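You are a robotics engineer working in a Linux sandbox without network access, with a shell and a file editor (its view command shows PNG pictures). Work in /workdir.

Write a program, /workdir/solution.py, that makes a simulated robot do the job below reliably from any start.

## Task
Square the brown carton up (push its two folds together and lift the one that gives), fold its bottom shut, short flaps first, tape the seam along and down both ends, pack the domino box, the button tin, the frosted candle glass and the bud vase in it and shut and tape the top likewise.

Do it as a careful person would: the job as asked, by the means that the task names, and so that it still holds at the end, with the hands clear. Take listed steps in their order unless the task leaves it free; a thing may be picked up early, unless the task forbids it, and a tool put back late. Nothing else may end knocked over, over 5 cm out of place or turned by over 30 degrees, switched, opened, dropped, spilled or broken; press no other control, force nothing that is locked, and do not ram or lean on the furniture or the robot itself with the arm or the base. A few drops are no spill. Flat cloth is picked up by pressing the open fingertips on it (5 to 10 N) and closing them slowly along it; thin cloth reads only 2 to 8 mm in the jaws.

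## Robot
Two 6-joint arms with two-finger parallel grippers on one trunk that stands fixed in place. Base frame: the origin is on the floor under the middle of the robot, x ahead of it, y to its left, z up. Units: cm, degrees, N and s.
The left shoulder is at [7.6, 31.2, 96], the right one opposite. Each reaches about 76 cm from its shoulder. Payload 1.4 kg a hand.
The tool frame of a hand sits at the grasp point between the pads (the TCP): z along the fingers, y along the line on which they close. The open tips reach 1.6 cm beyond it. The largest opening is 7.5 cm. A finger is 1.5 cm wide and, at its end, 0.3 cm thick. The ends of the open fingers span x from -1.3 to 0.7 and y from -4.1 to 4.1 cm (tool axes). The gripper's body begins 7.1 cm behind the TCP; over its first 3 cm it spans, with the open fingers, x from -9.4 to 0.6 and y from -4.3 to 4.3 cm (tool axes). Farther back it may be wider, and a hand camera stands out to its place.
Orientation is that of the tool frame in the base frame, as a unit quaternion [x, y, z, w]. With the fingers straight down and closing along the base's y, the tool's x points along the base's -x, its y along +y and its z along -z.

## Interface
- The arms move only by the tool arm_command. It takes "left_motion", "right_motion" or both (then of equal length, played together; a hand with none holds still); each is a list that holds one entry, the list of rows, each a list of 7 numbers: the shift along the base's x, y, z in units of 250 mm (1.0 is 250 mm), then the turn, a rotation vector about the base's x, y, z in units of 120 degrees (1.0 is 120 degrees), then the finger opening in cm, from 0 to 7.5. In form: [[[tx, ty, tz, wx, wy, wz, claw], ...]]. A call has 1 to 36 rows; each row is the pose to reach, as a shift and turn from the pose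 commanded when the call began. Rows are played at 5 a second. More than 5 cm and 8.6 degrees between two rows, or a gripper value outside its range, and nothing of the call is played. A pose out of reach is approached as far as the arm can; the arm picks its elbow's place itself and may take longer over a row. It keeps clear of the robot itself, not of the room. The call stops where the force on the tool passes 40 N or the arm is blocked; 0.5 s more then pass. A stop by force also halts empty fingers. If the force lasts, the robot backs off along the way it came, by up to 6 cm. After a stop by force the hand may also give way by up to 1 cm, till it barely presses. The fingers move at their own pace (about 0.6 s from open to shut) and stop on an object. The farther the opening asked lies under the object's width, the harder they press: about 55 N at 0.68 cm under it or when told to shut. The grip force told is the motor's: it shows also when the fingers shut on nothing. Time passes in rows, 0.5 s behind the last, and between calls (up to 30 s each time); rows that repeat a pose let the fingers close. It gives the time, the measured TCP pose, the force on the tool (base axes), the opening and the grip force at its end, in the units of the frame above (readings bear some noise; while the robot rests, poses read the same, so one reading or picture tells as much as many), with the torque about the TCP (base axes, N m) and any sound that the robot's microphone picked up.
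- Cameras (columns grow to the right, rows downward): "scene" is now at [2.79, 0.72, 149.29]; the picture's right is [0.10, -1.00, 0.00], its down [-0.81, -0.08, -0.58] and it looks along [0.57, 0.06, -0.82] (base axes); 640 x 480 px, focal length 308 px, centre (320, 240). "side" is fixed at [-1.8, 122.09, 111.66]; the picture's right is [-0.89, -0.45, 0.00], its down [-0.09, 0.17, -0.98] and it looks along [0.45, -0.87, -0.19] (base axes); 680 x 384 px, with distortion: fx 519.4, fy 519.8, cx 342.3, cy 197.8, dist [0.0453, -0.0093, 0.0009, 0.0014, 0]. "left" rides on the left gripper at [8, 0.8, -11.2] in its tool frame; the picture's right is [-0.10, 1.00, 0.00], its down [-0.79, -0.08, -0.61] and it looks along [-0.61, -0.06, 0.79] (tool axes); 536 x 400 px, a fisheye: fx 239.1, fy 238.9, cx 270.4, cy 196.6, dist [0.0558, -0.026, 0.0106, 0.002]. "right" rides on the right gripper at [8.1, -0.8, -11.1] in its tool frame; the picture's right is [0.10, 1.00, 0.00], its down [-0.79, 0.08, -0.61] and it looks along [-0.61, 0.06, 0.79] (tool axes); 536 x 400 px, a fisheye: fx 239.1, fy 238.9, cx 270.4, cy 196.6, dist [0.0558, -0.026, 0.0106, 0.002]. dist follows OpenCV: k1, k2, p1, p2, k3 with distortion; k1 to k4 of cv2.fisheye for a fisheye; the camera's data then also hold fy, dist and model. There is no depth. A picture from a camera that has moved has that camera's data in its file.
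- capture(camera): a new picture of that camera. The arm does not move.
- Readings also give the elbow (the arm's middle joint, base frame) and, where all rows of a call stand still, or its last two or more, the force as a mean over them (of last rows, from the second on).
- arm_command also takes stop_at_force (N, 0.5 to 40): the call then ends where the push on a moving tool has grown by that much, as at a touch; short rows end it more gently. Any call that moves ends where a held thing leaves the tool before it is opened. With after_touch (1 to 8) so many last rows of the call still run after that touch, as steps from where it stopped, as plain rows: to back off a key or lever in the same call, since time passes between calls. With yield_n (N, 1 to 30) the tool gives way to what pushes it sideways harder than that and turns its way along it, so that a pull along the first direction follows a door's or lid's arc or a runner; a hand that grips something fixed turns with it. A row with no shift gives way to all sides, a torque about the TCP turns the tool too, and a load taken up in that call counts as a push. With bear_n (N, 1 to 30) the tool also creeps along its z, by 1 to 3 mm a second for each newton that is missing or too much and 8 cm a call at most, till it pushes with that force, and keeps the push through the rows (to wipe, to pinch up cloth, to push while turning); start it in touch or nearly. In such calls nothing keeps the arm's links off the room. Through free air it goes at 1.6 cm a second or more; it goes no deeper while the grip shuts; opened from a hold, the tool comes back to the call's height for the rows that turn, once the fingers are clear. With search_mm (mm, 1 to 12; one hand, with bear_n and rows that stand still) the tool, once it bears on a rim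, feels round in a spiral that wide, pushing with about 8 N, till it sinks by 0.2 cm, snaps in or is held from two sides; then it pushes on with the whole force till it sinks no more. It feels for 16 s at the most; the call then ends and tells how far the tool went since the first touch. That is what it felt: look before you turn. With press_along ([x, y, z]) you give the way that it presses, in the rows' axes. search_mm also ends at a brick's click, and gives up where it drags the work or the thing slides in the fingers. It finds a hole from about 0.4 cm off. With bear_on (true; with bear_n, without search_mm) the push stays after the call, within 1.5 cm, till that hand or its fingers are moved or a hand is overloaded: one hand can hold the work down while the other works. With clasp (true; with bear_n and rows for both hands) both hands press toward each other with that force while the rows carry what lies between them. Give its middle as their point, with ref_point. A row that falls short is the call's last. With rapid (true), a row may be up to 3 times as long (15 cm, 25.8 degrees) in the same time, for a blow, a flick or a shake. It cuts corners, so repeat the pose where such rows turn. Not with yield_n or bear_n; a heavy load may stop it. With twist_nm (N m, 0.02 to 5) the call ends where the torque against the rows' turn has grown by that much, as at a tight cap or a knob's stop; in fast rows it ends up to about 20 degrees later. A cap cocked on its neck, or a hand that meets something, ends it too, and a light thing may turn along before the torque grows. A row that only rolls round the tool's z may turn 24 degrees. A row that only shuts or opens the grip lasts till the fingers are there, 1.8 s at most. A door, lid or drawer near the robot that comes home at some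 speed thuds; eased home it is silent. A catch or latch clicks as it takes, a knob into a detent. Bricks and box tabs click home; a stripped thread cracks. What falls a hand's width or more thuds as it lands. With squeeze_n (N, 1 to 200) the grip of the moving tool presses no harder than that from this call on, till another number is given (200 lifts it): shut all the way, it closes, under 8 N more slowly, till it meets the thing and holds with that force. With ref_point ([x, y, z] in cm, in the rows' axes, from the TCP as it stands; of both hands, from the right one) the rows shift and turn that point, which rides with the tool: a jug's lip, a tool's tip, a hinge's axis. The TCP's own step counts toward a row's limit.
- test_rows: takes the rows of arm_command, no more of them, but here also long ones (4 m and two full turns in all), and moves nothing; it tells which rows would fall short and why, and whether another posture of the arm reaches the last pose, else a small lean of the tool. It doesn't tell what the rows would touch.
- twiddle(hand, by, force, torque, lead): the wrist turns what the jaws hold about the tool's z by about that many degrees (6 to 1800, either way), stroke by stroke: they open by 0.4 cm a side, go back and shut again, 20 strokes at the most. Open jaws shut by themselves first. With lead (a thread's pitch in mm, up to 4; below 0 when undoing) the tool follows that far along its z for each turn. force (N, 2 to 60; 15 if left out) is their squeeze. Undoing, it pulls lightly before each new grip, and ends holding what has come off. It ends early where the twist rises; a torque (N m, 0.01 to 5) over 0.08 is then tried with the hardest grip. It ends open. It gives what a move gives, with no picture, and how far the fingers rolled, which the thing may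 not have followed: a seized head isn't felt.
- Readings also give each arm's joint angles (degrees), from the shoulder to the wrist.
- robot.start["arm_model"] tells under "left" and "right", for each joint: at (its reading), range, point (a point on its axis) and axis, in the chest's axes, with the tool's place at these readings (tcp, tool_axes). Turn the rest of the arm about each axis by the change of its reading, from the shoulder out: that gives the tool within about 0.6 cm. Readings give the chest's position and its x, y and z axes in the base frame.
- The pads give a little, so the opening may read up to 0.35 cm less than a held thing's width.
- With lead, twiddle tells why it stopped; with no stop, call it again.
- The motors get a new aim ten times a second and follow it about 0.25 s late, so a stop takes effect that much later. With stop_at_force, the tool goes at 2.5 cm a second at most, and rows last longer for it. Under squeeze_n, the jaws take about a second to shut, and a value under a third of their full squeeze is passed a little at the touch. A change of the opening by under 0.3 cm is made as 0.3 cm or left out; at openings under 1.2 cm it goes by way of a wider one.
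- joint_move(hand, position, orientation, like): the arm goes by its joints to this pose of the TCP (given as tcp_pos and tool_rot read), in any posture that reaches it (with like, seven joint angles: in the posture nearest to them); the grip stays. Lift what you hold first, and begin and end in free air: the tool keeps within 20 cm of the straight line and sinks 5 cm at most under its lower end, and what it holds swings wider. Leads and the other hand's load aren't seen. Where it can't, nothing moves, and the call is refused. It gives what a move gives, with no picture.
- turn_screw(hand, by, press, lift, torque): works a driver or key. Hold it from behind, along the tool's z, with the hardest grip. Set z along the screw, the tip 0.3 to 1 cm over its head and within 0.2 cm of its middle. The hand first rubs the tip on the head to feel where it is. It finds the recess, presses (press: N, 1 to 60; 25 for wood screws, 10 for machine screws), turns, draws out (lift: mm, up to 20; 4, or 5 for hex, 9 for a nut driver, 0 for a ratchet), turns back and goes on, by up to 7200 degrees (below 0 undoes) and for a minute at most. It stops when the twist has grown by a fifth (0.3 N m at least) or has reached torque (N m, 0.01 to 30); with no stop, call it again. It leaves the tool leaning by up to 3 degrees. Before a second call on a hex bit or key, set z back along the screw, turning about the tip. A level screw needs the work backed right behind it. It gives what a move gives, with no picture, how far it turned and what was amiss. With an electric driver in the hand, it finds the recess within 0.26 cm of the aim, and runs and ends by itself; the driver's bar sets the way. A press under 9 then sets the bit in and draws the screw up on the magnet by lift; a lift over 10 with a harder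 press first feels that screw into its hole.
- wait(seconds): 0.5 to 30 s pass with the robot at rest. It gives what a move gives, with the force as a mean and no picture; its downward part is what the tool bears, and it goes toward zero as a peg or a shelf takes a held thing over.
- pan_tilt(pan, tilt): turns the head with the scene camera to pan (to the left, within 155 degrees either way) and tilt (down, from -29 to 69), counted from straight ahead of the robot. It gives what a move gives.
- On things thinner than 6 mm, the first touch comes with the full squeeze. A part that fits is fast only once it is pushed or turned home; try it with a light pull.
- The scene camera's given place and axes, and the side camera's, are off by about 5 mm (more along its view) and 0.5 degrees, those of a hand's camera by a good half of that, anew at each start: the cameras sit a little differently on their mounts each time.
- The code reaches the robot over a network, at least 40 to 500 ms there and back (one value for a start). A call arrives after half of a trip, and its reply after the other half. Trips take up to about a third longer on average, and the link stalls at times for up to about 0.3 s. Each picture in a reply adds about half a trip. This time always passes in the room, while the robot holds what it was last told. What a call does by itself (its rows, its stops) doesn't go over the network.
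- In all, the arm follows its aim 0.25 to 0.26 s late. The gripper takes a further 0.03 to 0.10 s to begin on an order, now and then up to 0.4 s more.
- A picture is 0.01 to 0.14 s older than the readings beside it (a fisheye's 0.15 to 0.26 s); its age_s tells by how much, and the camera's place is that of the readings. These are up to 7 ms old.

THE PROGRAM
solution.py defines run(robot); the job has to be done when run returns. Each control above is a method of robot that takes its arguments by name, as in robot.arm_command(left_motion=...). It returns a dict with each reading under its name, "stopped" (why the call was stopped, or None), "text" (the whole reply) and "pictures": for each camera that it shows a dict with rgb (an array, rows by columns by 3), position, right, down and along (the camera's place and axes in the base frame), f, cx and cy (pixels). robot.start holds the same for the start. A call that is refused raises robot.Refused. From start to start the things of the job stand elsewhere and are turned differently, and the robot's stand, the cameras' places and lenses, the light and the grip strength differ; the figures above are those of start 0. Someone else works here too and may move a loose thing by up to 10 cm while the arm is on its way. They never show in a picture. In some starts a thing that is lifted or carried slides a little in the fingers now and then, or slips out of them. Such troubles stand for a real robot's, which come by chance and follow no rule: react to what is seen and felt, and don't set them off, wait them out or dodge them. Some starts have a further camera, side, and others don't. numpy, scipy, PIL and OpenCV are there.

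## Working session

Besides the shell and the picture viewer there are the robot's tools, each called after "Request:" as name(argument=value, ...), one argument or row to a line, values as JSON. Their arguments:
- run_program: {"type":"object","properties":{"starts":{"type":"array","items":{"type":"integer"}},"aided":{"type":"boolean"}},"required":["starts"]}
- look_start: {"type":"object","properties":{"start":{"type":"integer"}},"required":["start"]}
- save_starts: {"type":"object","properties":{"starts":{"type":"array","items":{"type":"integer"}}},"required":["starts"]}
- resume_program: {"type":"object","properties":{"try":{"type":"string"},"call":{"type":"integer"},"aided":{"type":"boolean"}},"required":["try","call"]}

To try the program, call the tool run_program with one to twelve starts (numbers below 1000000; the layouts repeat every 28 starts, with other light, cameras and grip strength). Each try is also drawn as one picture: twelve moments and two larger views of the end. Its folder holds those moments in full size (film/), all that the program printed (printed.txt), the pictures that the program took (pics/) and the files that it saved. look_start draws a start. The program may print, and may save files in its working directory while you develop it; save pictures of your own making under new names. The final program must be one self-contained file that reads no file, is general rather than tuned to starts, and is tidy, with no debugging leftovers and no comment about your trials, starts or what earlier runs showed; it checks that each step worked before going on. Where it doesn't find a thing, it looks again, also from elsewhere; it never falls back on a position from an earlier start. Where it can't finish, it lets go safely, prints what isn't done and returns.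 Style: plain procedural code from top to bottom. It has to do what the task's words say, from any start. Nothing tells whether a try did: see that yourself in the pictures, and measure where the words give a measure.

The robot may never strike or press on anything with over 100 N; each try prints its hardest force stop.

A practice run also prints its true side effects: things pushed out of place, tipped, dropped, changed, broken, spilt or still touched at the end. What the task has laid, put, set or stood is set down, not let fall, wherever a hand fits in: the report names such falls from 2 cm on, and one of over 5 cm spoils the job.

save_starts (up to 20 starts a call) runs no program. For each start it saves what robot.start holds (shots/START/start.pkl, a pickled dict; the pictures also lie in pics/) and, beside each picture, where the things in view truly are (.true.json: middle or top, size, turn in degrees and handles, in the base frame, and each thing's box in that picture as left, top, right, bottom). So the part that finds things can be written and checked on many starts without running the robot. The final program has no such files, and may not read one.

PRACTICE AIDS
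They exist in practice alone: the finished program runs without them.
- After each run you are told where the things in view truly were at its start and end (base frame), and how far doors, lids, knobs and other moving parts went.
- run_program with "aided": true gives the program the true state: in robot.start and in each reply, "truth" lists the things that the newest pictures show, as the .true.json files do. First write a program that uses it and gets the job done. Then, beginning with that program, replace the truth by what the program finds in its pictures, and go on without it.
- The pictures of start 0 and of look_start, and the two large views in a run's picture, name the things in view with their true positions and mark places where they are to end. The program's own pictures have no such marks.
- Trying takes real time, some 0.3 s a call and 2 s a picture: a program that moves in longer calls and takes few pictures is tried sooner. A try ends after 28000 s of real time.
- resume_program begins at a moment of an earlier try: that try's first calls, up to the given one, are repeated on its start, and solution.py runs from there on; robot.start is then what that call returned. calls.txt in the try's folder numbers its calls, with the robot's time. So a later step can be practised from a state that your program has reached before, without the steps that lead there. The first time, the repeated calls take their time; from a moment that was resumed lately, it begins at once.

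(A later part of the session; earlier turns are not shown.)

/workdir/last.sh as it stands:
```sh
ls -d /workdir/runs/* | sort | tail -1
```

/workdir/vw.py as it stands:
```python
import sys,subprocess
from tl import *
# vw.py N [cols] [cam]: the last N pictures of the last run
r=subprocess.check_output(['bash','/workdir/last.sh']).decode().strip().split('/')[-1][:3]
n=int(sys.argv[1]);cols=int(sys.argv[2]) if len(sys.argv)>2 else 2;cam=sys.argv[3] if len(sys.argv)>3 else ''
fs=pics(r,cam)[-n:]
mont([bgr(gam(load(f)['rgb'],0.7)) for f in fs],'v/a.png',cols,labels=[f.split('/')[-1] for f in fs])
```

```bash
cd /workdir; ./lg 200 130 | grep -v 'capture' | sed -e 's/wall [0-9.]* bot [-0-9 ]*//'; ./py vw.py 30 4 left; python -c "
import cv2;a=cv2.imread('v/a.png');cv2.imwrite('v/a.png',cv2.resize(a,None,fx=0.65,fy=0.65,interpolation=cv2.INTER_AREA))"
```

```text
#199 t=348 | R [27.6 -45.1 99.9] e[-0.4 -0.1 -0.1] r[0 0 -1] F[0 -0 1] g7.48 
#201 t=353 | L [73.2 37.6 80.8] e[-0.2 -0.2 -0.1] r[-1 1 0] F[1 0 -1] g7.45 
#202 t=354 | L [73.7 37.8 81.2] e[0.3 -0.1 0.4] r[0 -1 -0] F[-1 0 0] g7.45 
#203 t=354 | L [73.5 37.7 81] e[0.1 -0.1 0.1] r[0 -0 -0] F[0 0 -0] g7.45 
#205 t=356 | L [73.4 37.7 76.8] e[-0 -0.1 0.2] r[-0 0 -0] F[1 0 -1] g7.45 
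#207 t=358 | L [73.5 37.8 76.6] e[0.1 -0 -0] r[0 -0 -0] F[-1 0 0] g4.90 
width 4.9
 domino box c=[76.9, 37.8, 75.7] y=-176.0 t=0
#208 t=359 | L [72.3 37.6 77.5] e[-1.1 -0.3 -3.1] r[-0 4 -0] F[-3 -0 5] g4.90 
#209 t=361 | L [68.2 37 96.7] e[-0.2 -0.2 -1.3] r[-0 2 -0] F[-1 -0 2] g4.90 
#210 t=364 | L [53.1 40.8 77.8] e[-1.5 -0.3 -1.8] r[-1 4 0] F[0 -0 3] g4.90 
#211 t=366 | L [54.4 41.1 76.4] e[-0.2 0 0.2] r[0 0 0] F[3 1 -3] g4.90 
#212 t=368 | L [54.5 41.1 76.4] e[-0.2 0 0.2] r[0 0 0] F[3 1 -3] g7.48 
#213 t=370 | L [55.2 41.3 98.2] e[0.6 0.2 0.2] r[1 -1 1] F[-2 -1 1] g7.48 
 domino box c=[57.7, 41.9, 75.7] y=-164.0 t=0
MARK staged 215 t=370
#216 t=373 | L [61.2 43 80.6] e[-0.3 0 -0.3] r[0 1 0] F[1 -0 0] g7.48 
#217 t=374 | L [62 43.1 80.9] e[0.4 0.1 0] r[0 -1 0] F[-1 -0 1] g7.48 
#218 t=375 | L [61.5 42.9 80.7] e[-0.1 -0.1 -0.2] r[-0 0 -0] F[-0 0 1] g7.48 
#220 t=376 | L [61.6 43 76.9] e[0.1 -0.1 0.3] r[-0 -0 -0] F[1 0 -1] g7.48 
#222 t=379 | L [61.6 43 76.8] e[0.1 -0 0.2] r[-0 -0 -0] F[0 0 -0] g4.90 
width 4.9
 domino box c=[57.7, 41.7, 75.7] y=-165.0 t=0
#223 t=380 | L [60.8 42.8 78.9] e[-0.7 -0.3 -1.7] r[-1 2 -0] F[-1 -0 4] g4.90 
#224 t=382 | L [60.8 42.7 96.8] e[0.2 -0.1 -1.2] r[-1 0 -0] F[-2 -0 3] g4.90 
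#225 t=386 | L [45.5 -10.8 94.5] e[-1.2 0.3 -1.6] r[2 3 -0] F[1 0 2] g4.90 
#226 t=387 | L [47.3 -11.4 97] e[0.7 -0.3 0.9] r[-1 -1 0] F[-0 -0 -1] g4.90 
#227 t=388 | L [47.5 -11.5 96.9] e[0.8 -0.4 0.8] r[-1 -2 0] F[-1 0 -1] g4.90 
 top 1 0 -1 1 [45.1 -4.9 79.2] 1.1
 domino box c=[47.5, -7.8, 95.1] y=91.0 t=14
#230 t=391 | L [48.6 -10.1 81.9] e[0.2 -0.3 0.1] r[-0 -1 1] F[-1 0 0] g4.90 
 top 1 0 -1 - [45.1 -4.9 79.2] 1.1
 domino box c=[48.9, -6.1, 80.7] y=91.0 t=14
#232 t=393 | L [49 -10.5 78.3] e[0.7 -0.7 1] r[-2 -2 -0] F[-0 1 -1] g4.90 
 top 1 0 -1 - [45.1 -4.9 79.2] 1.1
 domino box c=[49.3, -6.6, 77.0] y=90.0 t=15
#233 t=394 | L [49.2 -10.7 78.4] e[0.8 -0.9 1.1] r[-2 -2 -0] F[-1 1 -1] g5.78 
 top 1 0 -1 - [45.6 -5 79.2] 1.9
 domino box c=[49.6, -6.7, 76.4] y=90.0 t=0
#235 t=398 | L [46.9 -10.8 96.5] e[0.2 0.3 0.4] r[-0 -1 0] F[-0 -0 -1] g5.78 
 top 1 0 -1 1 [45.6 -5 79.2] 1.9
 domino box c=[49.4, -6.6, 76.4] y=89.0 t=0
MARK domino box 236 t=398
#237 t=403 | L [69.4 23.8 82] e[0.8 0.2 1.1] r[0 -2 0] F[-1 -0 -1] g7.48 
#238 t=403 | L [68.5 23.8 80.5] e[-0.1 0.1 -0.4] r[0 0 0] F[-0 -0 1] g7.48 
#239 t=404 | L [68.3 23.7 80.4] e[-0.3 0.1 -0.5] r[0 1 0] F[1 -0 0] g7.48 
#241 t=406 | L [68.1 23.6 76.5] e[-0.5 -0 -0.1] r[-0 1 -0] F[1 -0 -1] g7.48 
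#243 t=408 | L [67.9 23.6 76] e[-0.6 -0 -0.6] r[-0 2 -0] F[1 0 0] g5.17 
width 5.2
 button tin c=[66.1, 24.7, 75.7] y=150.0 t=0
#244 t=409 | L [69.2 23.6 81.6] e[0.6 -0.1 1] r[-0 -1 -0] F[0 -0 -1] g5.17 
#245 t=411 | L [60.7 24.3 98.9] e[0.1 -0.1 0.9] r[-0 -1 0] F[1 -0 -2] g5.17 
#246 t=416 | L [44.6 -11 94.8] e[0.2 0.3 -1.3] r[2 0 0] F[-0 0 2] g5.17 
#247 t=417 | L [44.8 -11.6 96] e[0.3 -0.3 -0.1] r[-1 -0 -0] F[-0 1 0] g5.13 
#248 t=417 | L [44.2 -11.1 96.4] e[-0.2 0.2 0.3] r[0 1 0] F[1 -1 -1] g5.13 
 top 1 0 -1 1 [45.6 -5 79.2] 1.9
 button tin c=[44.1, -9.4, 95.4] y=90.0 t=18
#251 t=420 | L [42.6 -9.8 82.3] e[-0.1 0.2 0.6] r[0 0 -0] F[0 -1 -2] g5.13 
 top 1 0 -1 - [45.6 -5 79.2] 1.9
 button tin c=[42.8, -7.9, 81.7] y=90.0 t=11
#253 t=422 | L [43 -10.3 78.2] e[0.4 -0.3 1] r[-1 -1 -0] F[-0 -1 -2] g5.13 
 top 1 0 -1 - [45.6 -5 79.2] 1.9
 button tin c=[43.1, -8.2, 77.5] y=90.0 t=11
#254 t=423 | L [43.1 -10.5 78.2] e[0.4 -0.5 1] r[-2 -1 -0] F[-0 -0 -2] g6.05 
 top 1 0 -1 - [45.6 -5.1 79.2] 2.2
 button tin c=[42.9, -8.1, 76.4] y=90.0 t=4
#256 t=427 | L [43.9 -11.3 97.5] e[-0.5 -0 1.4] r[-1 -0 -0] F[0 -2 -2] g6.05 
 top 1 0 -1 1 [45.6 -5 79.2] 1.9
 button tin c=[42.9, -8.1, 76.4] y=89.0 t=4
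MARK button tin 257 t=427
```

View /workdir/v/a.png

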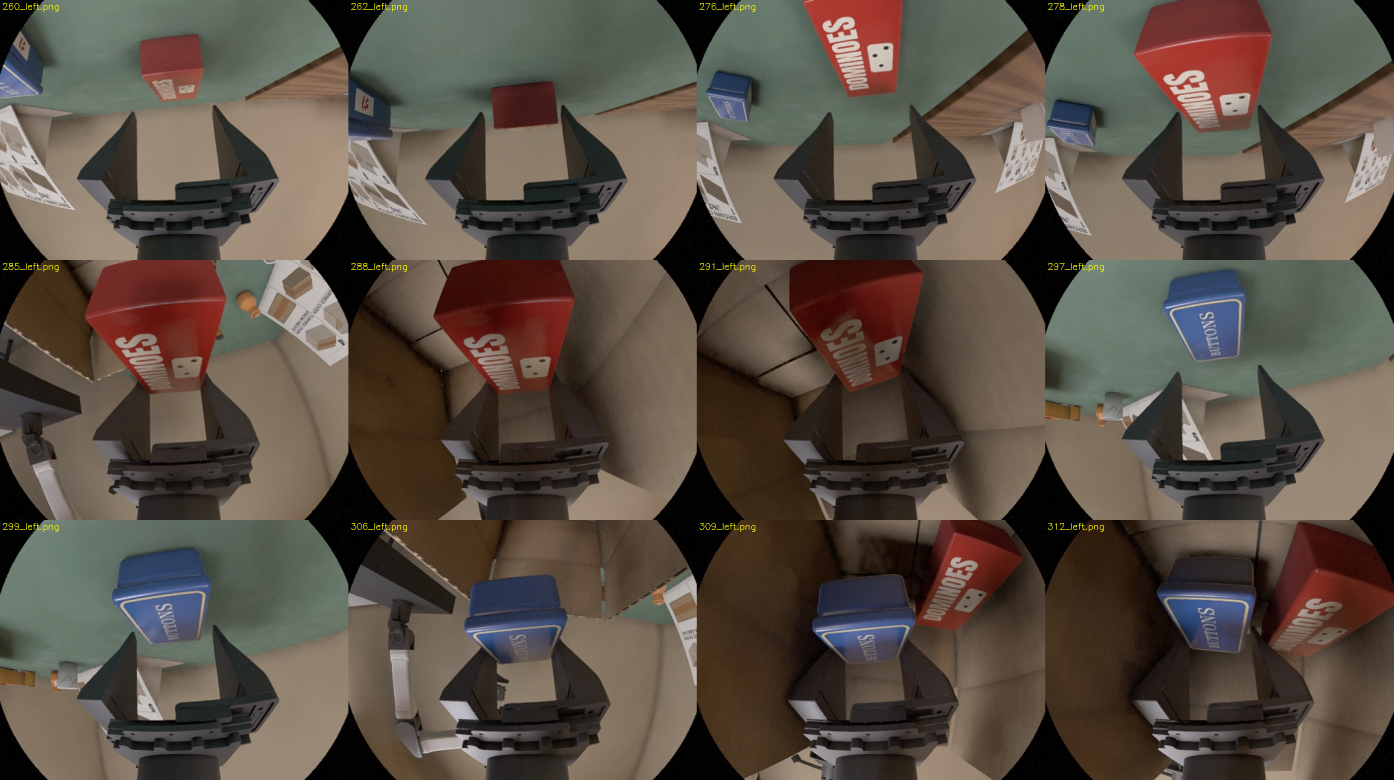

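```bash
cd /workdir; ls src dev
```

```text
dev:
cam.py
e1.py
e10.py
e11.py
e12.py
e13.py
e14.py
e15.py
e2.py
e3.py
e4.py
e5.py
e6.py
e7.py
e8.py
e9.py
gun0.py
hooks.py
kin.py
main.py
map1.py
map2.py
map3.py
mot.py
q1.py
q2.py
st1.py
st2.py
st3.py
st4.py

src:
10_kin.py
20_motion.py
50_things.py
```

```bash
cd /workdir; cat src/10_kin.py src/20_motion.py
```

```text
"""Makes up a flat carton, tapes its bottom, packs four things in it, and shuts and tapes its top.

Lengths are in cm, angles in degrees, forces in N. A pose is (place, axes) or (place, axes, opening).
"""
import itertools

import cv2
import numpy as np
from scipy import ndimage, optimize
from scipy.spatial.transform import Rotation

X, Y, Z = np.eye(3)
TABLE = 74.0
SIDE = {'left': 1.0, 'right': -1.0}
OTHER = {'left': 'right', 'right': 'left'}
DOWN = np.diag([-1.0, 1.0, -1.0])


class Trouble(Exception):
    """A step did not work."""


# ---------------------------------------------------------------- geometry

def vec(*numbers):
    return np.array(numbers, float)


def unit(v):
    return np.asarray(v, float) / np.linalg.norm(v)


def sin(angle):
    return np.sin(np.radians(angle))


def cos(angle):
    return np.cos(np.radians(angle))


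def bearing(v):
    return np.degrees(np.arctan2(v[1], v[0]))


def wrap(angle, period=360):
    return (angle + period / 2) % period - period / 2


def turned(v):
    return cv2.Rodrigues(np.radians(v))[0]


def rot(axis, angle):
    return turned(unit(axis) * angle)


def rotvec(R):
    return Rotation.from_matrix(R).as_rotvec(degrees=True)


def frame(z, x):
    """Tool axes with the fingers along z and the camera side as near to x as may be."""
    z = unit(z)
    x = unit(x - z * np.dot(x, z))
    return np.column_stack([x, np.cross(z, x), z])


def leaning(toward, lean):
    """Tool axes with the fingers down, but pointing toward this side by lean; the camera is on the other side."""
    return frame(toward * sin(lean) - Z * cos(lean), -toward)


# ---------------------------------------------------------------- the arms

LOW = vec(-148, -88, 2, -88, 2, -118)
HIGH = vec(173, 118, 175, 88, 178, 118)
STIFFNESS = vec(80, 80, 80, 10, 10, 10)


def joints_for(hand, p, R):
    """The six joint angles of a pose, and the degrees left to the nearest joint's end (below 0: out of reach)."""
    s = SIDE[hand]
    w = p - 16.63 * R[:, 2] - 4.4 * R[:, 0] - vec(6, 30 * s, 96)
    pan = bearing(w)
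    A = rot(Z, -pan) @ R
    pitch = bearing((A[2, 2], A[0, 2])) % 360
    lean = np.degrees(np.arcsin(np.clip(A[1, 2], -1, 1)))
    out, up = np.hypot(w[0], w[1]) - 2 - 7.4 * sin(pitch), w[2] - 7.4 * cos(pitch)
    stretch = (out ** 2 + up ** 2 - 26.4 ** 2 - 25.224 ** 2) / (2 * 26.4 * 25.224)
    bend = np.degrees(np.arccos(np.clip(stretch, -1, 1)))
    shoulder = bearing((up, out)) - bearing((26.4 + 25.224 * cos(bend), 25.224 * sin(bend)))
    elbow = bend + 13.76
    roll = bearing(((rot(Y, pitch) @ rot(X, -lean)).T @ A)[:, 0])
    q = vec(-s * pan, shoulder, elbow, pitch - shoulder - elbow, 90 + s * lean, -s * roll)
    return q, min((q - LOW).min(), (HIGH - q).min(), bend - 10 if stretch < 1 else -10 - 100 * (stretch - 1))


def chain(hand, q):
    """The tool's place and axes at these joint angles, with a point on each joint's axis and that axis."""
    s = SIDE[hand]
    p, R = vec(6, 30 * s, 96), np.eye(3)
    links = (((0, 0, 0), -s * Z, 0), ((2, 0, 0), Y, 0), ((0, 0, 26.4), Y, 90), ((24.5, 0, 6), Y, 90),
             ((0, 0, -7.4), s * X, 90), ((0, 0, 0), s * Z, 0))
    points, axes = [], []
    for (shift, axis, zero), angle in zip(links, q):
        p = p + R @ shift
        points.append(p)
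        axes.append(R @ axis)
        R = R @ turned(axis * (angle - zero))
    return p + R @ vec(-4.4, 0, -16.63), R @ DOWN, np.array(points), np.array(axes)


def room(hand, p, R):
    return joints_for(hand, p, R)[1]


def reachable(hand, p, R, margin=3.0):
    """The tool's axes, turned as little as is needed for the arm to reach p."""
    for _ in range(30):
        if room(hand, p, R) >= margin:
            break
        R = max((rot(axis, d) @ R for axis in (X, Y, Z) for d in (-1.5, 1.5)), key=lambda Q: room(hand, p, Q))
    return R


def loaded(hand, p, R, push, at=(0, 0, 1.3), twist=(0, 0, 0)):
    """The pose to ask for so that the soft arm rests at p, R while a point of the tool pushes with this force."""
    q = joints_for(hand, p, R)[0]
    _, _, points, axes = chain(hand, q)
    torque = np.cross(axes, (p + R @ at - points) / 100) @ push + axes @ twist
    return chain(hand, q + np.degrees(torque / STIFFNESS))[:2]


def tips_at(hand, tip, R, opening, push=(0, 0, 0)):
    """The pose that puts the point between the fingertips at tip, pushing with this force."""
    R = reachable(hand, tip - 1.5 * R[:, 2], R, 5)
    return (*loaded(hand, tip - 1.5 * R[:, 2], R, push), opening)


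def hand_balls(hand, p, R, opening):
    """Balls (x, y, z, radius) that fill the fingers, the hand, its camera and the wrist."""
    balls = []
    for z, back, half in ((1.3, -0.7, 0.2), (0.2, -1.8, 0.35), (-1.2, -3.0, 0.55), (-2.8, -4.4, 0.75),
                          (-4.4, -6.0, 0.95), (-6.0, -8.3, 1.15)):
        for x in np.linspace(0.6 - half, back, int(2 - back / 1.3)):
            balls += [(x, s * (opening / 2 + half), z, half) for s in (1, -1)]
    balls += [(x, y, -8.0, 0.95) for x in np.linspace(-8.6, -0.2, 6) for y in np.linspace(-3.5, 3.5, 5)]
    balls += [(-4.4, 0, z, 3.0) for z in (-11, -13, -15, -17.5)] + [(-8.2, 0, -9.6, 1.5)]
    balls += [(x, 0.6 * SIDE[hand], -11.8, 0.6) for x in (0, 1.5, 3, 4.5, 6)] + [(8.4, 0.8 * SIDE[hand], -11.8, 1.9)]
    balls = np.array(balls)
    balls[:, :3] = p + balls[:, :3] @ R.T
    return balls


def arm_balls(hand, p, R):
    """Balls that fill the wrist motor and the two long links."""
    _, _, points, axes = chain(hand, joints_for(hand, p, R)[0])
    balls = [(*(points[4] + SIDE[hand] * d * axes[4]), 4.0) for d in (0.0, 4.0, 8.0)]
    for a, b in ((3, 2), (2, 1)):
        balls += [(*(points[a] + f * (points[b] - points[a])), 4.5) for f in np.linspace(0, 1, 7)]
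    return np.array(balls)


def gap_to_block(balls, middle, axes, half):
    """The least distance from the balls to a block (below 0 inside it)."""
    d = np.abs((balls[:, :3] - middle) @ axes) - half
    return (np.linalg.norm(np.maximum(d, 0), axis=1) + np.minimum(d.max(1), 0) - balls[:, 3]).min()


def gap_to_trunk(balls):
    return (np.maximum(balls[:, 0] - 16.5, balls[:, 2] - 91.5) - balls[:, 3]).min()


# ---------------------------------------------------------------- moving

LINK = {}       # the robot and its last reply
AIM = {}        # for each hand: the pose that is wanted
SENT = {}       # the pose that was commanded for it
HEADING = {}    # the way that each joint last went, from -1 to 1
LAG = {}        # how far each joint stays behind its command by friction, going up and going down


def begin(robot):
    LINK.update(robot=robot, reply=robot.start)
    for hand in SIDE:
        AIM[hand] = (*pose(hand), float(np.clip(opening(hand), 0, 7.5)))
        SENT[hand] = pose(hand)
        HEADING[hand] = np.zeros(6)
        LAG[hand] = np.array([[0.2, 0.9, 0.8, 1.3, 0.8, 0.9]] * 2)


def call(name, **arguments):
    reply = getattr(LINK['robot'], name)(**arguments)
    if 'left_tcp_pos' in reply:
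        LINK['reply'] = reply
    return reply


def pose(hand):
    reply = LINK['reply']
    return vec(*reply[hand + '_tcp_pos']), Rotation.from_quat(reply[hand + '_tool_rot']).as_matrix()


def tips(hand):
    p, R = pose(hand)
    return p + 1.5 * R[:, 2]


def opening(hand):
    return LINK['reply'][hand + '_gripper_width']


def between(a, b, f):
    return a[0] + f * (b[0] - a[0]), turned(f * rotvec(b[1] @ a[1].T)) @ a[1]


def rows_apart(a, b, shift, turn):
    return max(np.linalg.norm(b[0] - a[0]) / shift, np.linalg.norm(rotvec(b[1] @ a[1].T)) / turn)


def lead(hand, before, after):
    """The command that takes the hand to a pose: each joint is sent ahead by what friction keeps it back."""
    q = joints_for(hand, *after[:2])[0]
    way = HEADING[hand] = np.clip(HEADING[hand] + (q - joints_for(hand, *before[:2])[0]) / 0.3, -1, 1)
    q = q + way * np.where(way > 0, *LAG[hand])
    return (*chain(hand, np.clip(q, LOW + 0.5, HIGH - 0.5))[:2], after[2])


def move(left=None, right=None, speed=20.0, turn=38.0, **how):
    """Takes one or both hands through their poses, in step with each other. Returns the robot's words."""
    ways = {hand: way if isinstance(way, list) else [way] for hand, way in (('left', left), ('right', right)) if way}
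    track = {hand: [] for hand in ways}
    for k in range(max(map(len, ways.values()))):
        start = dict(AIM)
        goal = {hand: way[min(k, len(way) - 1)] for hand, way in ways.items()}
        count = int(max(rows_apart(start[hand], goal[hand], speed / 5, turn / 5) for hand in ways) + 0.999) or 1
        for f in np.arange(1, count + 1) / count:
            step = {}
            for hand in ways:
                p, R = between(start[hand], goal[hand], f)
                before, AIM[hand] = AIM[hand], (p, reachable(hand, p, R), goal[hand][2])
                step[hand] = (track[hand][-1] if track[hand] else SENT[hand], lead(hand, before, AIM[hand]))
            parts = int(max(rows_apart(*pair, 4.9, 8.5) for pair in step.values())) + 1
            for hand, (a, b) in step.items():
                track[hand] += [(*between(a, b, part / parts), b[2]) for part in range(1, parts + 1)]
    words = ''
    for first in range(0, len(next(iter(track.values()))), 36):
        rows = {hand + '_motion': [[[*((p - SENT[hand][0]) / 25).tolist(), *(rotvec(R @ SENT[hand][1].T) / 120).tolist(),
                                     float(g)] for p, R, g in track[hand][first:first + 36]]] for hand in ways}
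        reply = call('arm_command', **rows, **how)
        words += reply['text']
        short = [hand for hand in ways if reply['stopped'] or hand + ' hand out of reach' in reply['text']]
        for hand in ways:
            SENT[hand] = pose(hand) if hand in short else track[hand][first:first + 36][-1][:2]
        if short:
            for hand in ways:
                AIM[hand], HEADING[hand] = (*SENT[hand], AIM[hand][2]), np.zeros(6)
            raise Trouble('an arm was stopped on its way')
    return words


def settle(*hands):
    """Learns from where the free hands came to rest how much their joints lag, and makes up for it."""
    for _ in range(2):
        off = [hand for hand in hands if np.linalg.norm(AIM[hand][0] - pose(hand)[0]) > 0.25]
        for hand in hands:
            missing = joints_for(hand, *AIM[hand][:2])[0] - joints_for(hand, *pose(hand))[0]
            for row, way in enumerate((1, -1)):
                went = HEADING[hand] * way > 0.9
                LAG[hand][row, went] = np.clip(LAG[hand][row] + way * missing, 0, 4)[went]
            back = (np.abs(missing) > 0.3) & (HEADING[hand] * np.sign(missing) <= 0.9)
            HEADING[hand][back] = np.sign(missing)[back]
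        if not off:
            break
        move(**{hand: AIM[hand] for hand in off})


def swing(hand, goal, start=None):
    """Poses that take the hand to the goal by turning all joints evenly."""
    q0, q1 = (joints_for(hand, *end[:2])[0] for end in (start or AIM[hand], goal))
    count = int(np.abs(q1 - q0).max() / 12) + 1
    return [(*chain(hand, q0 + f * (q1 - q0))[:2], goal[2]) for f in np.arange(1, count + 1) / count]


def grip(hand, width, force=30):
    """Opens or shuts the fingers where they are, and tells how wide they stand."""
    move(**{hand: [(*AIM[hand][:2], width)] * 2}, squeeze_n=force)
    return opening(hand)


def shifted(hand, by, width=None):
    p, R, g = AIM[hand]
    return p + by, R, g if width is None else width


def felt(hand, at=(0, 0, 1.3)):
    """The force with which a point of the tool pushes, from how far the joints stand off their aim."""
    p, R = pose(hand)
    q = joints_for(hand, p, R)[0]
    _, _, points, axes = chain(hand, q)
    torque = STIFFNESS * np.radians(joints_for(hand, *AIM[hand][:2])[0] - q)
    trust = vec(1, 1, 1, 4, 6, 6)
    return np.linalg.lstsq(np.cross(axes, (p + R @ at - points) / 100) * trust[:, None], torque * trust, rcond=None)[0]
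```

```bash
cd /workdir; cat src/50_things.py dev/hooks.py build.py dev/main.py
```

```text
# ---------------------------------------------------------------- the things to pack

# size; the hand that packs it; its grip (height, way beyond the middle, lean, width); its place (across, along)
THINGS = {
    'domino box': dict(size=(11.0, 5.0, 3.4), hand='left', height=2.6, beyond=4.0, lean=35, width=5.0, place=(3.5, -0.9)),
    'button tin': dict(size=(8.5, 5.2, 3.4), hand='left', height=2.6, beyond=2.7, lean=35, width=5.2, place=(-3.4, -2.2)),
    'frosted candle glass': dict(size=(5.4, 5.4, 6.4), hand='right', height=4.6, beyond=0.0, lean=38, width=5.4, place=(-3.2, 6.6)),
    'bud vase': dict(size=(4.8, 4.8, 7.2), hand='right', height=6.3, beyond=-0.3, lean=40, width=2.7, place=(3.4, 8.4)),
}
WORLD = {}      # what has been found: for each thing its middle on the table and its turn
CARRY = 98.0


def is_round(name):
    return THINGS[name]['size'][0] == THINGS[name]['size'][1]


def grasp_pose(name, place, hold):
    """The hand's pose for a hold (way round, skew, lean, way beyond the middle) of a thing at a place."""
    (middle, turn), (way, skew, lean, beyond) = place, hold
    along = rot(Z, turn + way) @ X
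    return vec(*middle[:2], TABLE + THINGS[name]['height']) + beyond * along, leaning(rot(Z, skew) @ along, lean)


def hover(hand, p, R, width):
    """A pose at carrying height over p, drawn in toward the shoulder as far as the arm's reach asks."""
    p = vec(*p[:2], CARRY)
    inward = unit(vec(6, 30 * SIDE[hand], CARRY) - p)
    for _ in range(20):
        if joints_for(hand, p, R)[0][2] > 40:
            break
        p = p + inward
    return p, reachable(hand, p, R), width


def take(hand, name, hold):
    p, R = grasp_pose(name, WORLD[name], hold)
    over = THINGS[name]['size'][2] - THINGS[name]['height'] + 3.5
    move(**{hand: swing(hand, hover(hand, p, R, 7.5)) + [(p + (over + 2) * Z, R, 7.5), (p + over * Z, R, 7.5)]})
    settle(hand)
    snap(hand)
    move(**{hand: (p, R, 7.5)}, speed=6)
    snap(hand)
    width = grip(hand, 0, 30)
    print('width', width); tell(name)
    move(**{hand: [(p + 4 * Z, R, 0)]}, speed=8)
    move(**{hand: [(p + 9 * Z, reachable(hand, p + 9 * Z, R), 0), hover(hand, p, R, 0)]}, speed=15)
    return width


def set_down(hand, name, place, hold):
    p, R = grasp_pose(name, place, hold)
    move(**{hand: swing(hand, hover(hand, p, R, 0)) + [(p + 3 * Z, R, 0)]}, speed=15)
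    move(**{hand: (p - 0.4 * Z, R, 0)}, speed=4)
    grip(hand, 7.5)
    move(**{hand: [(p + 9 * Z, R, 7.5), hover(hand, p, R, 7.5)]}, speed=15)
    WORLD[name] = place
    snap('scene'); tell(name)


def put_in(name, mid, A, width):
    thing = THINGS[name]
    hand, (across, along) = thing['hand'], thing['place']
    ahead = -SIDE[hand] * A[:, 1]
    slant = rot(A[:, 1], -np.sign(across) * 12)
    R = slant @ leaning(ahead, thing['lean'])
    p = vec(*mid[:2], TABLE + 0.75 + thing['height'] + 0.4) + A @ vec(across - np.sign(across) * 0.3, along, 0) + thing['beyond'] * ahead
    entry = p + ahead * (6.2 - (p - mid) @ ahead) - 0.5 * across * A[:, 0]
    top = vec(*entry[:2], TABLE + 19.5 + thing['height'])
    move(**{hand: swing(hand, (top + 2 * Z, R, 0)) + [(top, R, 0)]}, speed=15)
    settle(hand)
    snap(hand); snap('scene'); angles(); tell(name)
    move(**{hand: [(vec(*entry[:2], TABLE + 13 + thing['height']), R, 0), (entry + 6 * Z - 0.0 * A[:, 0], R, 0), (p + 4 * Z, R, 0)]}, speed=8)
    snap(hand); angles(); tell(name)
    move(**{hand: (p - 0.5 * Z, R, 0)}, speed=4)
    angles(); tell(name)
    grip(hand, width + 0.9)
    snap(hand); angles(); tell(name)
    move(**{hand: [(p + 3.5 * slant[:, 2], R, width + 0.9), (entry + 7 * Z, R, width + 0.9), (top, R, width + 0.9)]}, speed=8)
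    snap('scene'); angles(); tell(name)


# ================================================================ development hooks (not in the final program)
import json, pickle, traceback
np.set_printoptions(suppress=True, linewidth=250, precision=1)
DEV = {'n': 0, 'truth': {}, 'fresh': {}}
_log = open('log.txt', 'w')
_print = print


def print(*a):
    _log.write(' '.join(('%.1f' % x) if isinstance(x, (float, np.floating)) else str(x) for x in a) + '\n')
    _log.flush()


def _note(r):
    if r.get('truth') is not None:
        DEV['fresh'] = {t['name']: t for t in r['truth']}
        DEV['truth'].update(DEV['fresh'])


_STATE = ('AIM', 'SENT', 'HEADING', 'LAG', 'WORLD')
_call = call


def _keep():
    with open('rec.pkl', 'ab') as f:
        pickle.dump({'n': DEV['n'], 'aim': AIM, 'r': {k: v for k, v in LINK['reply'].items() if k != 'pictures'}, 'truth': DEV['truth'], 'fresh': list(DEV['fresh']),
                     'state': {k: globals()[k] for k in _STATE if k in globals()}}, f)


def call(name, **kw):
    r = _call(name, **kw)
    DEV['n'] += 1
    _note(r)
    if name == 'arm_command':
        s = '#%d t=%.0f' % (DEV['n'], r['time'])
        for h in SIDE:
            if h + '_motion' in kw:
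                p, R = pose(h)
                s += ' | %s %s e%s r%s F%s g%.2f' % (h[0].upper(), p, p - AIM[h][0], rotvec(R @ AIM[h][1].T).round(0), felt(h).round(0), opening(h))
        extra = [l[:150] for l in r['text'].split('\n') if not l.startswith(('left_', 'right_', 'time', 'chest', 'head', 'left joints', 'right joints', 'stop'))]
        print(s, (r['stopped'] or '')[:90], extra or '')
    else:
        print('#%d %s %s' % (DEV['n'], name, kw.get('camera', '')))
        _keep()
    return r


_move = move


def move(*a, **kw):
    try:
        return _move(*a, **kw)
    finally:
        _keep()


def mark(tag):
    print('MARK', tag, DEV['n'], 't=%.0f' % LINK['reply']['time'])
    _keep()


def angles(tag=''):
    T = DEV['fresh']
    f = lambda n: '%.0f' % T['brown carton ' + n]['now'] if 'brown carton ' + n in T else '-'
    w = [('%.1f' % (T[n]['now'] if 'back' not in n else 180 - T[n]['now'])) for n in T if 'wall' in n][:1]
    b = true_box()
    print('   ', tag, 'wall', *w, 'bot', *[f(s + ' bottom flap') for s in ('front', 'back', 'left', 'right')], 'top', *[f(s + ' top flap') for s in ('front', 'back', 'left', 'right')],
          *([b[0], b[1]] if b else []))


def true_box(near=0):
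    T = DEV['truth']
    if 'brown carton back wall' not in T or 'brown carton' not in T:
        return None
    a, b = vec(*T['brown carton']['centre']), vec(*T['brown carton back wall']['centre'])
    return (a + b) / 2, near + wrap(bearing(b - a) - near, 180)


def tell(*names):
    for n, t in sorted(DEV['truth'].items()):
        if any(k in n for k in names):
            print('   ', n, *[('%s=%s' % (k[0], t[k])) for k in ('centre', 'yaw', 'tilt', 'now') if k in t])


def snap(camera):
    return call('capture', camera=camera)['pictures'][camera]


def dev_begin(robot):
    begin(robot)
    _note(robot.start)
    if RESUME:
        import base64
        e = pickle.loads(base64.b64decode(RESUME))
        DEV['n'] = e['n']
        DEV['truth'] = {**e['truth'], **DEV['truth']}
        if 'state' in e:
            for k, v in e['state'].items():
                if k in globals():
                    globals()[k].update(v)
        else:
            for h in SIDE:
                AIM[h] = tuple(e['aim'][h]); SENT[h] = AIM[h][:2]
"""build.py main.py [run call]: solution.py = src + hooks + dev overrides + main; build.py final: src alone."""
import sys, glob, pickle, base64, os
src = ''.join(open(f).read() for f in sorted(glob.glob('/workdir/src/*.py')))
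if sys.argv[1] != 'final':
    res = None
    if len(sys.argv) > 2:
        d = [x for x in glob.glob('/workdir/runs/%s*' % sys.argv[2])][0]
        f = open(d + '/rec.pkl', 'rb'); hit = None
        while True:
            try: e = pickle.load(f)
            except EOFError: break
            if e['n'] == int(sys.argv[3]): hit = e
        assert hit, 'no such call'
        res = base64.b64encode(pickle.dumps({k: hit[k] for k in ('n', 'aim', 'truth', 'state') if k in hit})).decode()
    src += open('/workdir/dev/hooks.py').read() + '\nRESUME = %r\n' % res + ''.join(open(f).read() for f in os.environ.get('EXTRA', '').split()) + open(sys.argv[1]).read()
open('/workdir/solution.py', 'w').write(src)
compile(src, 'solution.py', 'exec')
def look():
    snap('scene')
    for n in THINGS:
        t = DEV['truth'][n]
        WORLD[n] = (vec(*t['centre']), t['yaw'])
def box():
    mid, yaw = true_box()
    return mid, rot(Z, yaw)
def run(robot):
    dev_begin(robot)
    move(right=swing('right', (vec(28, -45, 100), DOWN, 7.5)))
    look()
    hold = (180, 0, 50, -3.5)
    take('left', 'domino box', hold)
    set_down('left', 'domino box', (vec(58, 42), 195), hold)
    look(); mark('staged')
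    for name, way in (('domino box', 180), ('button tin', 180)):
        t = THINGS[name]
        w = take('left', name, (way, 0, t['lean'], t['beyond']))
        put_in(name, *box(), w)
        mark(name)
```

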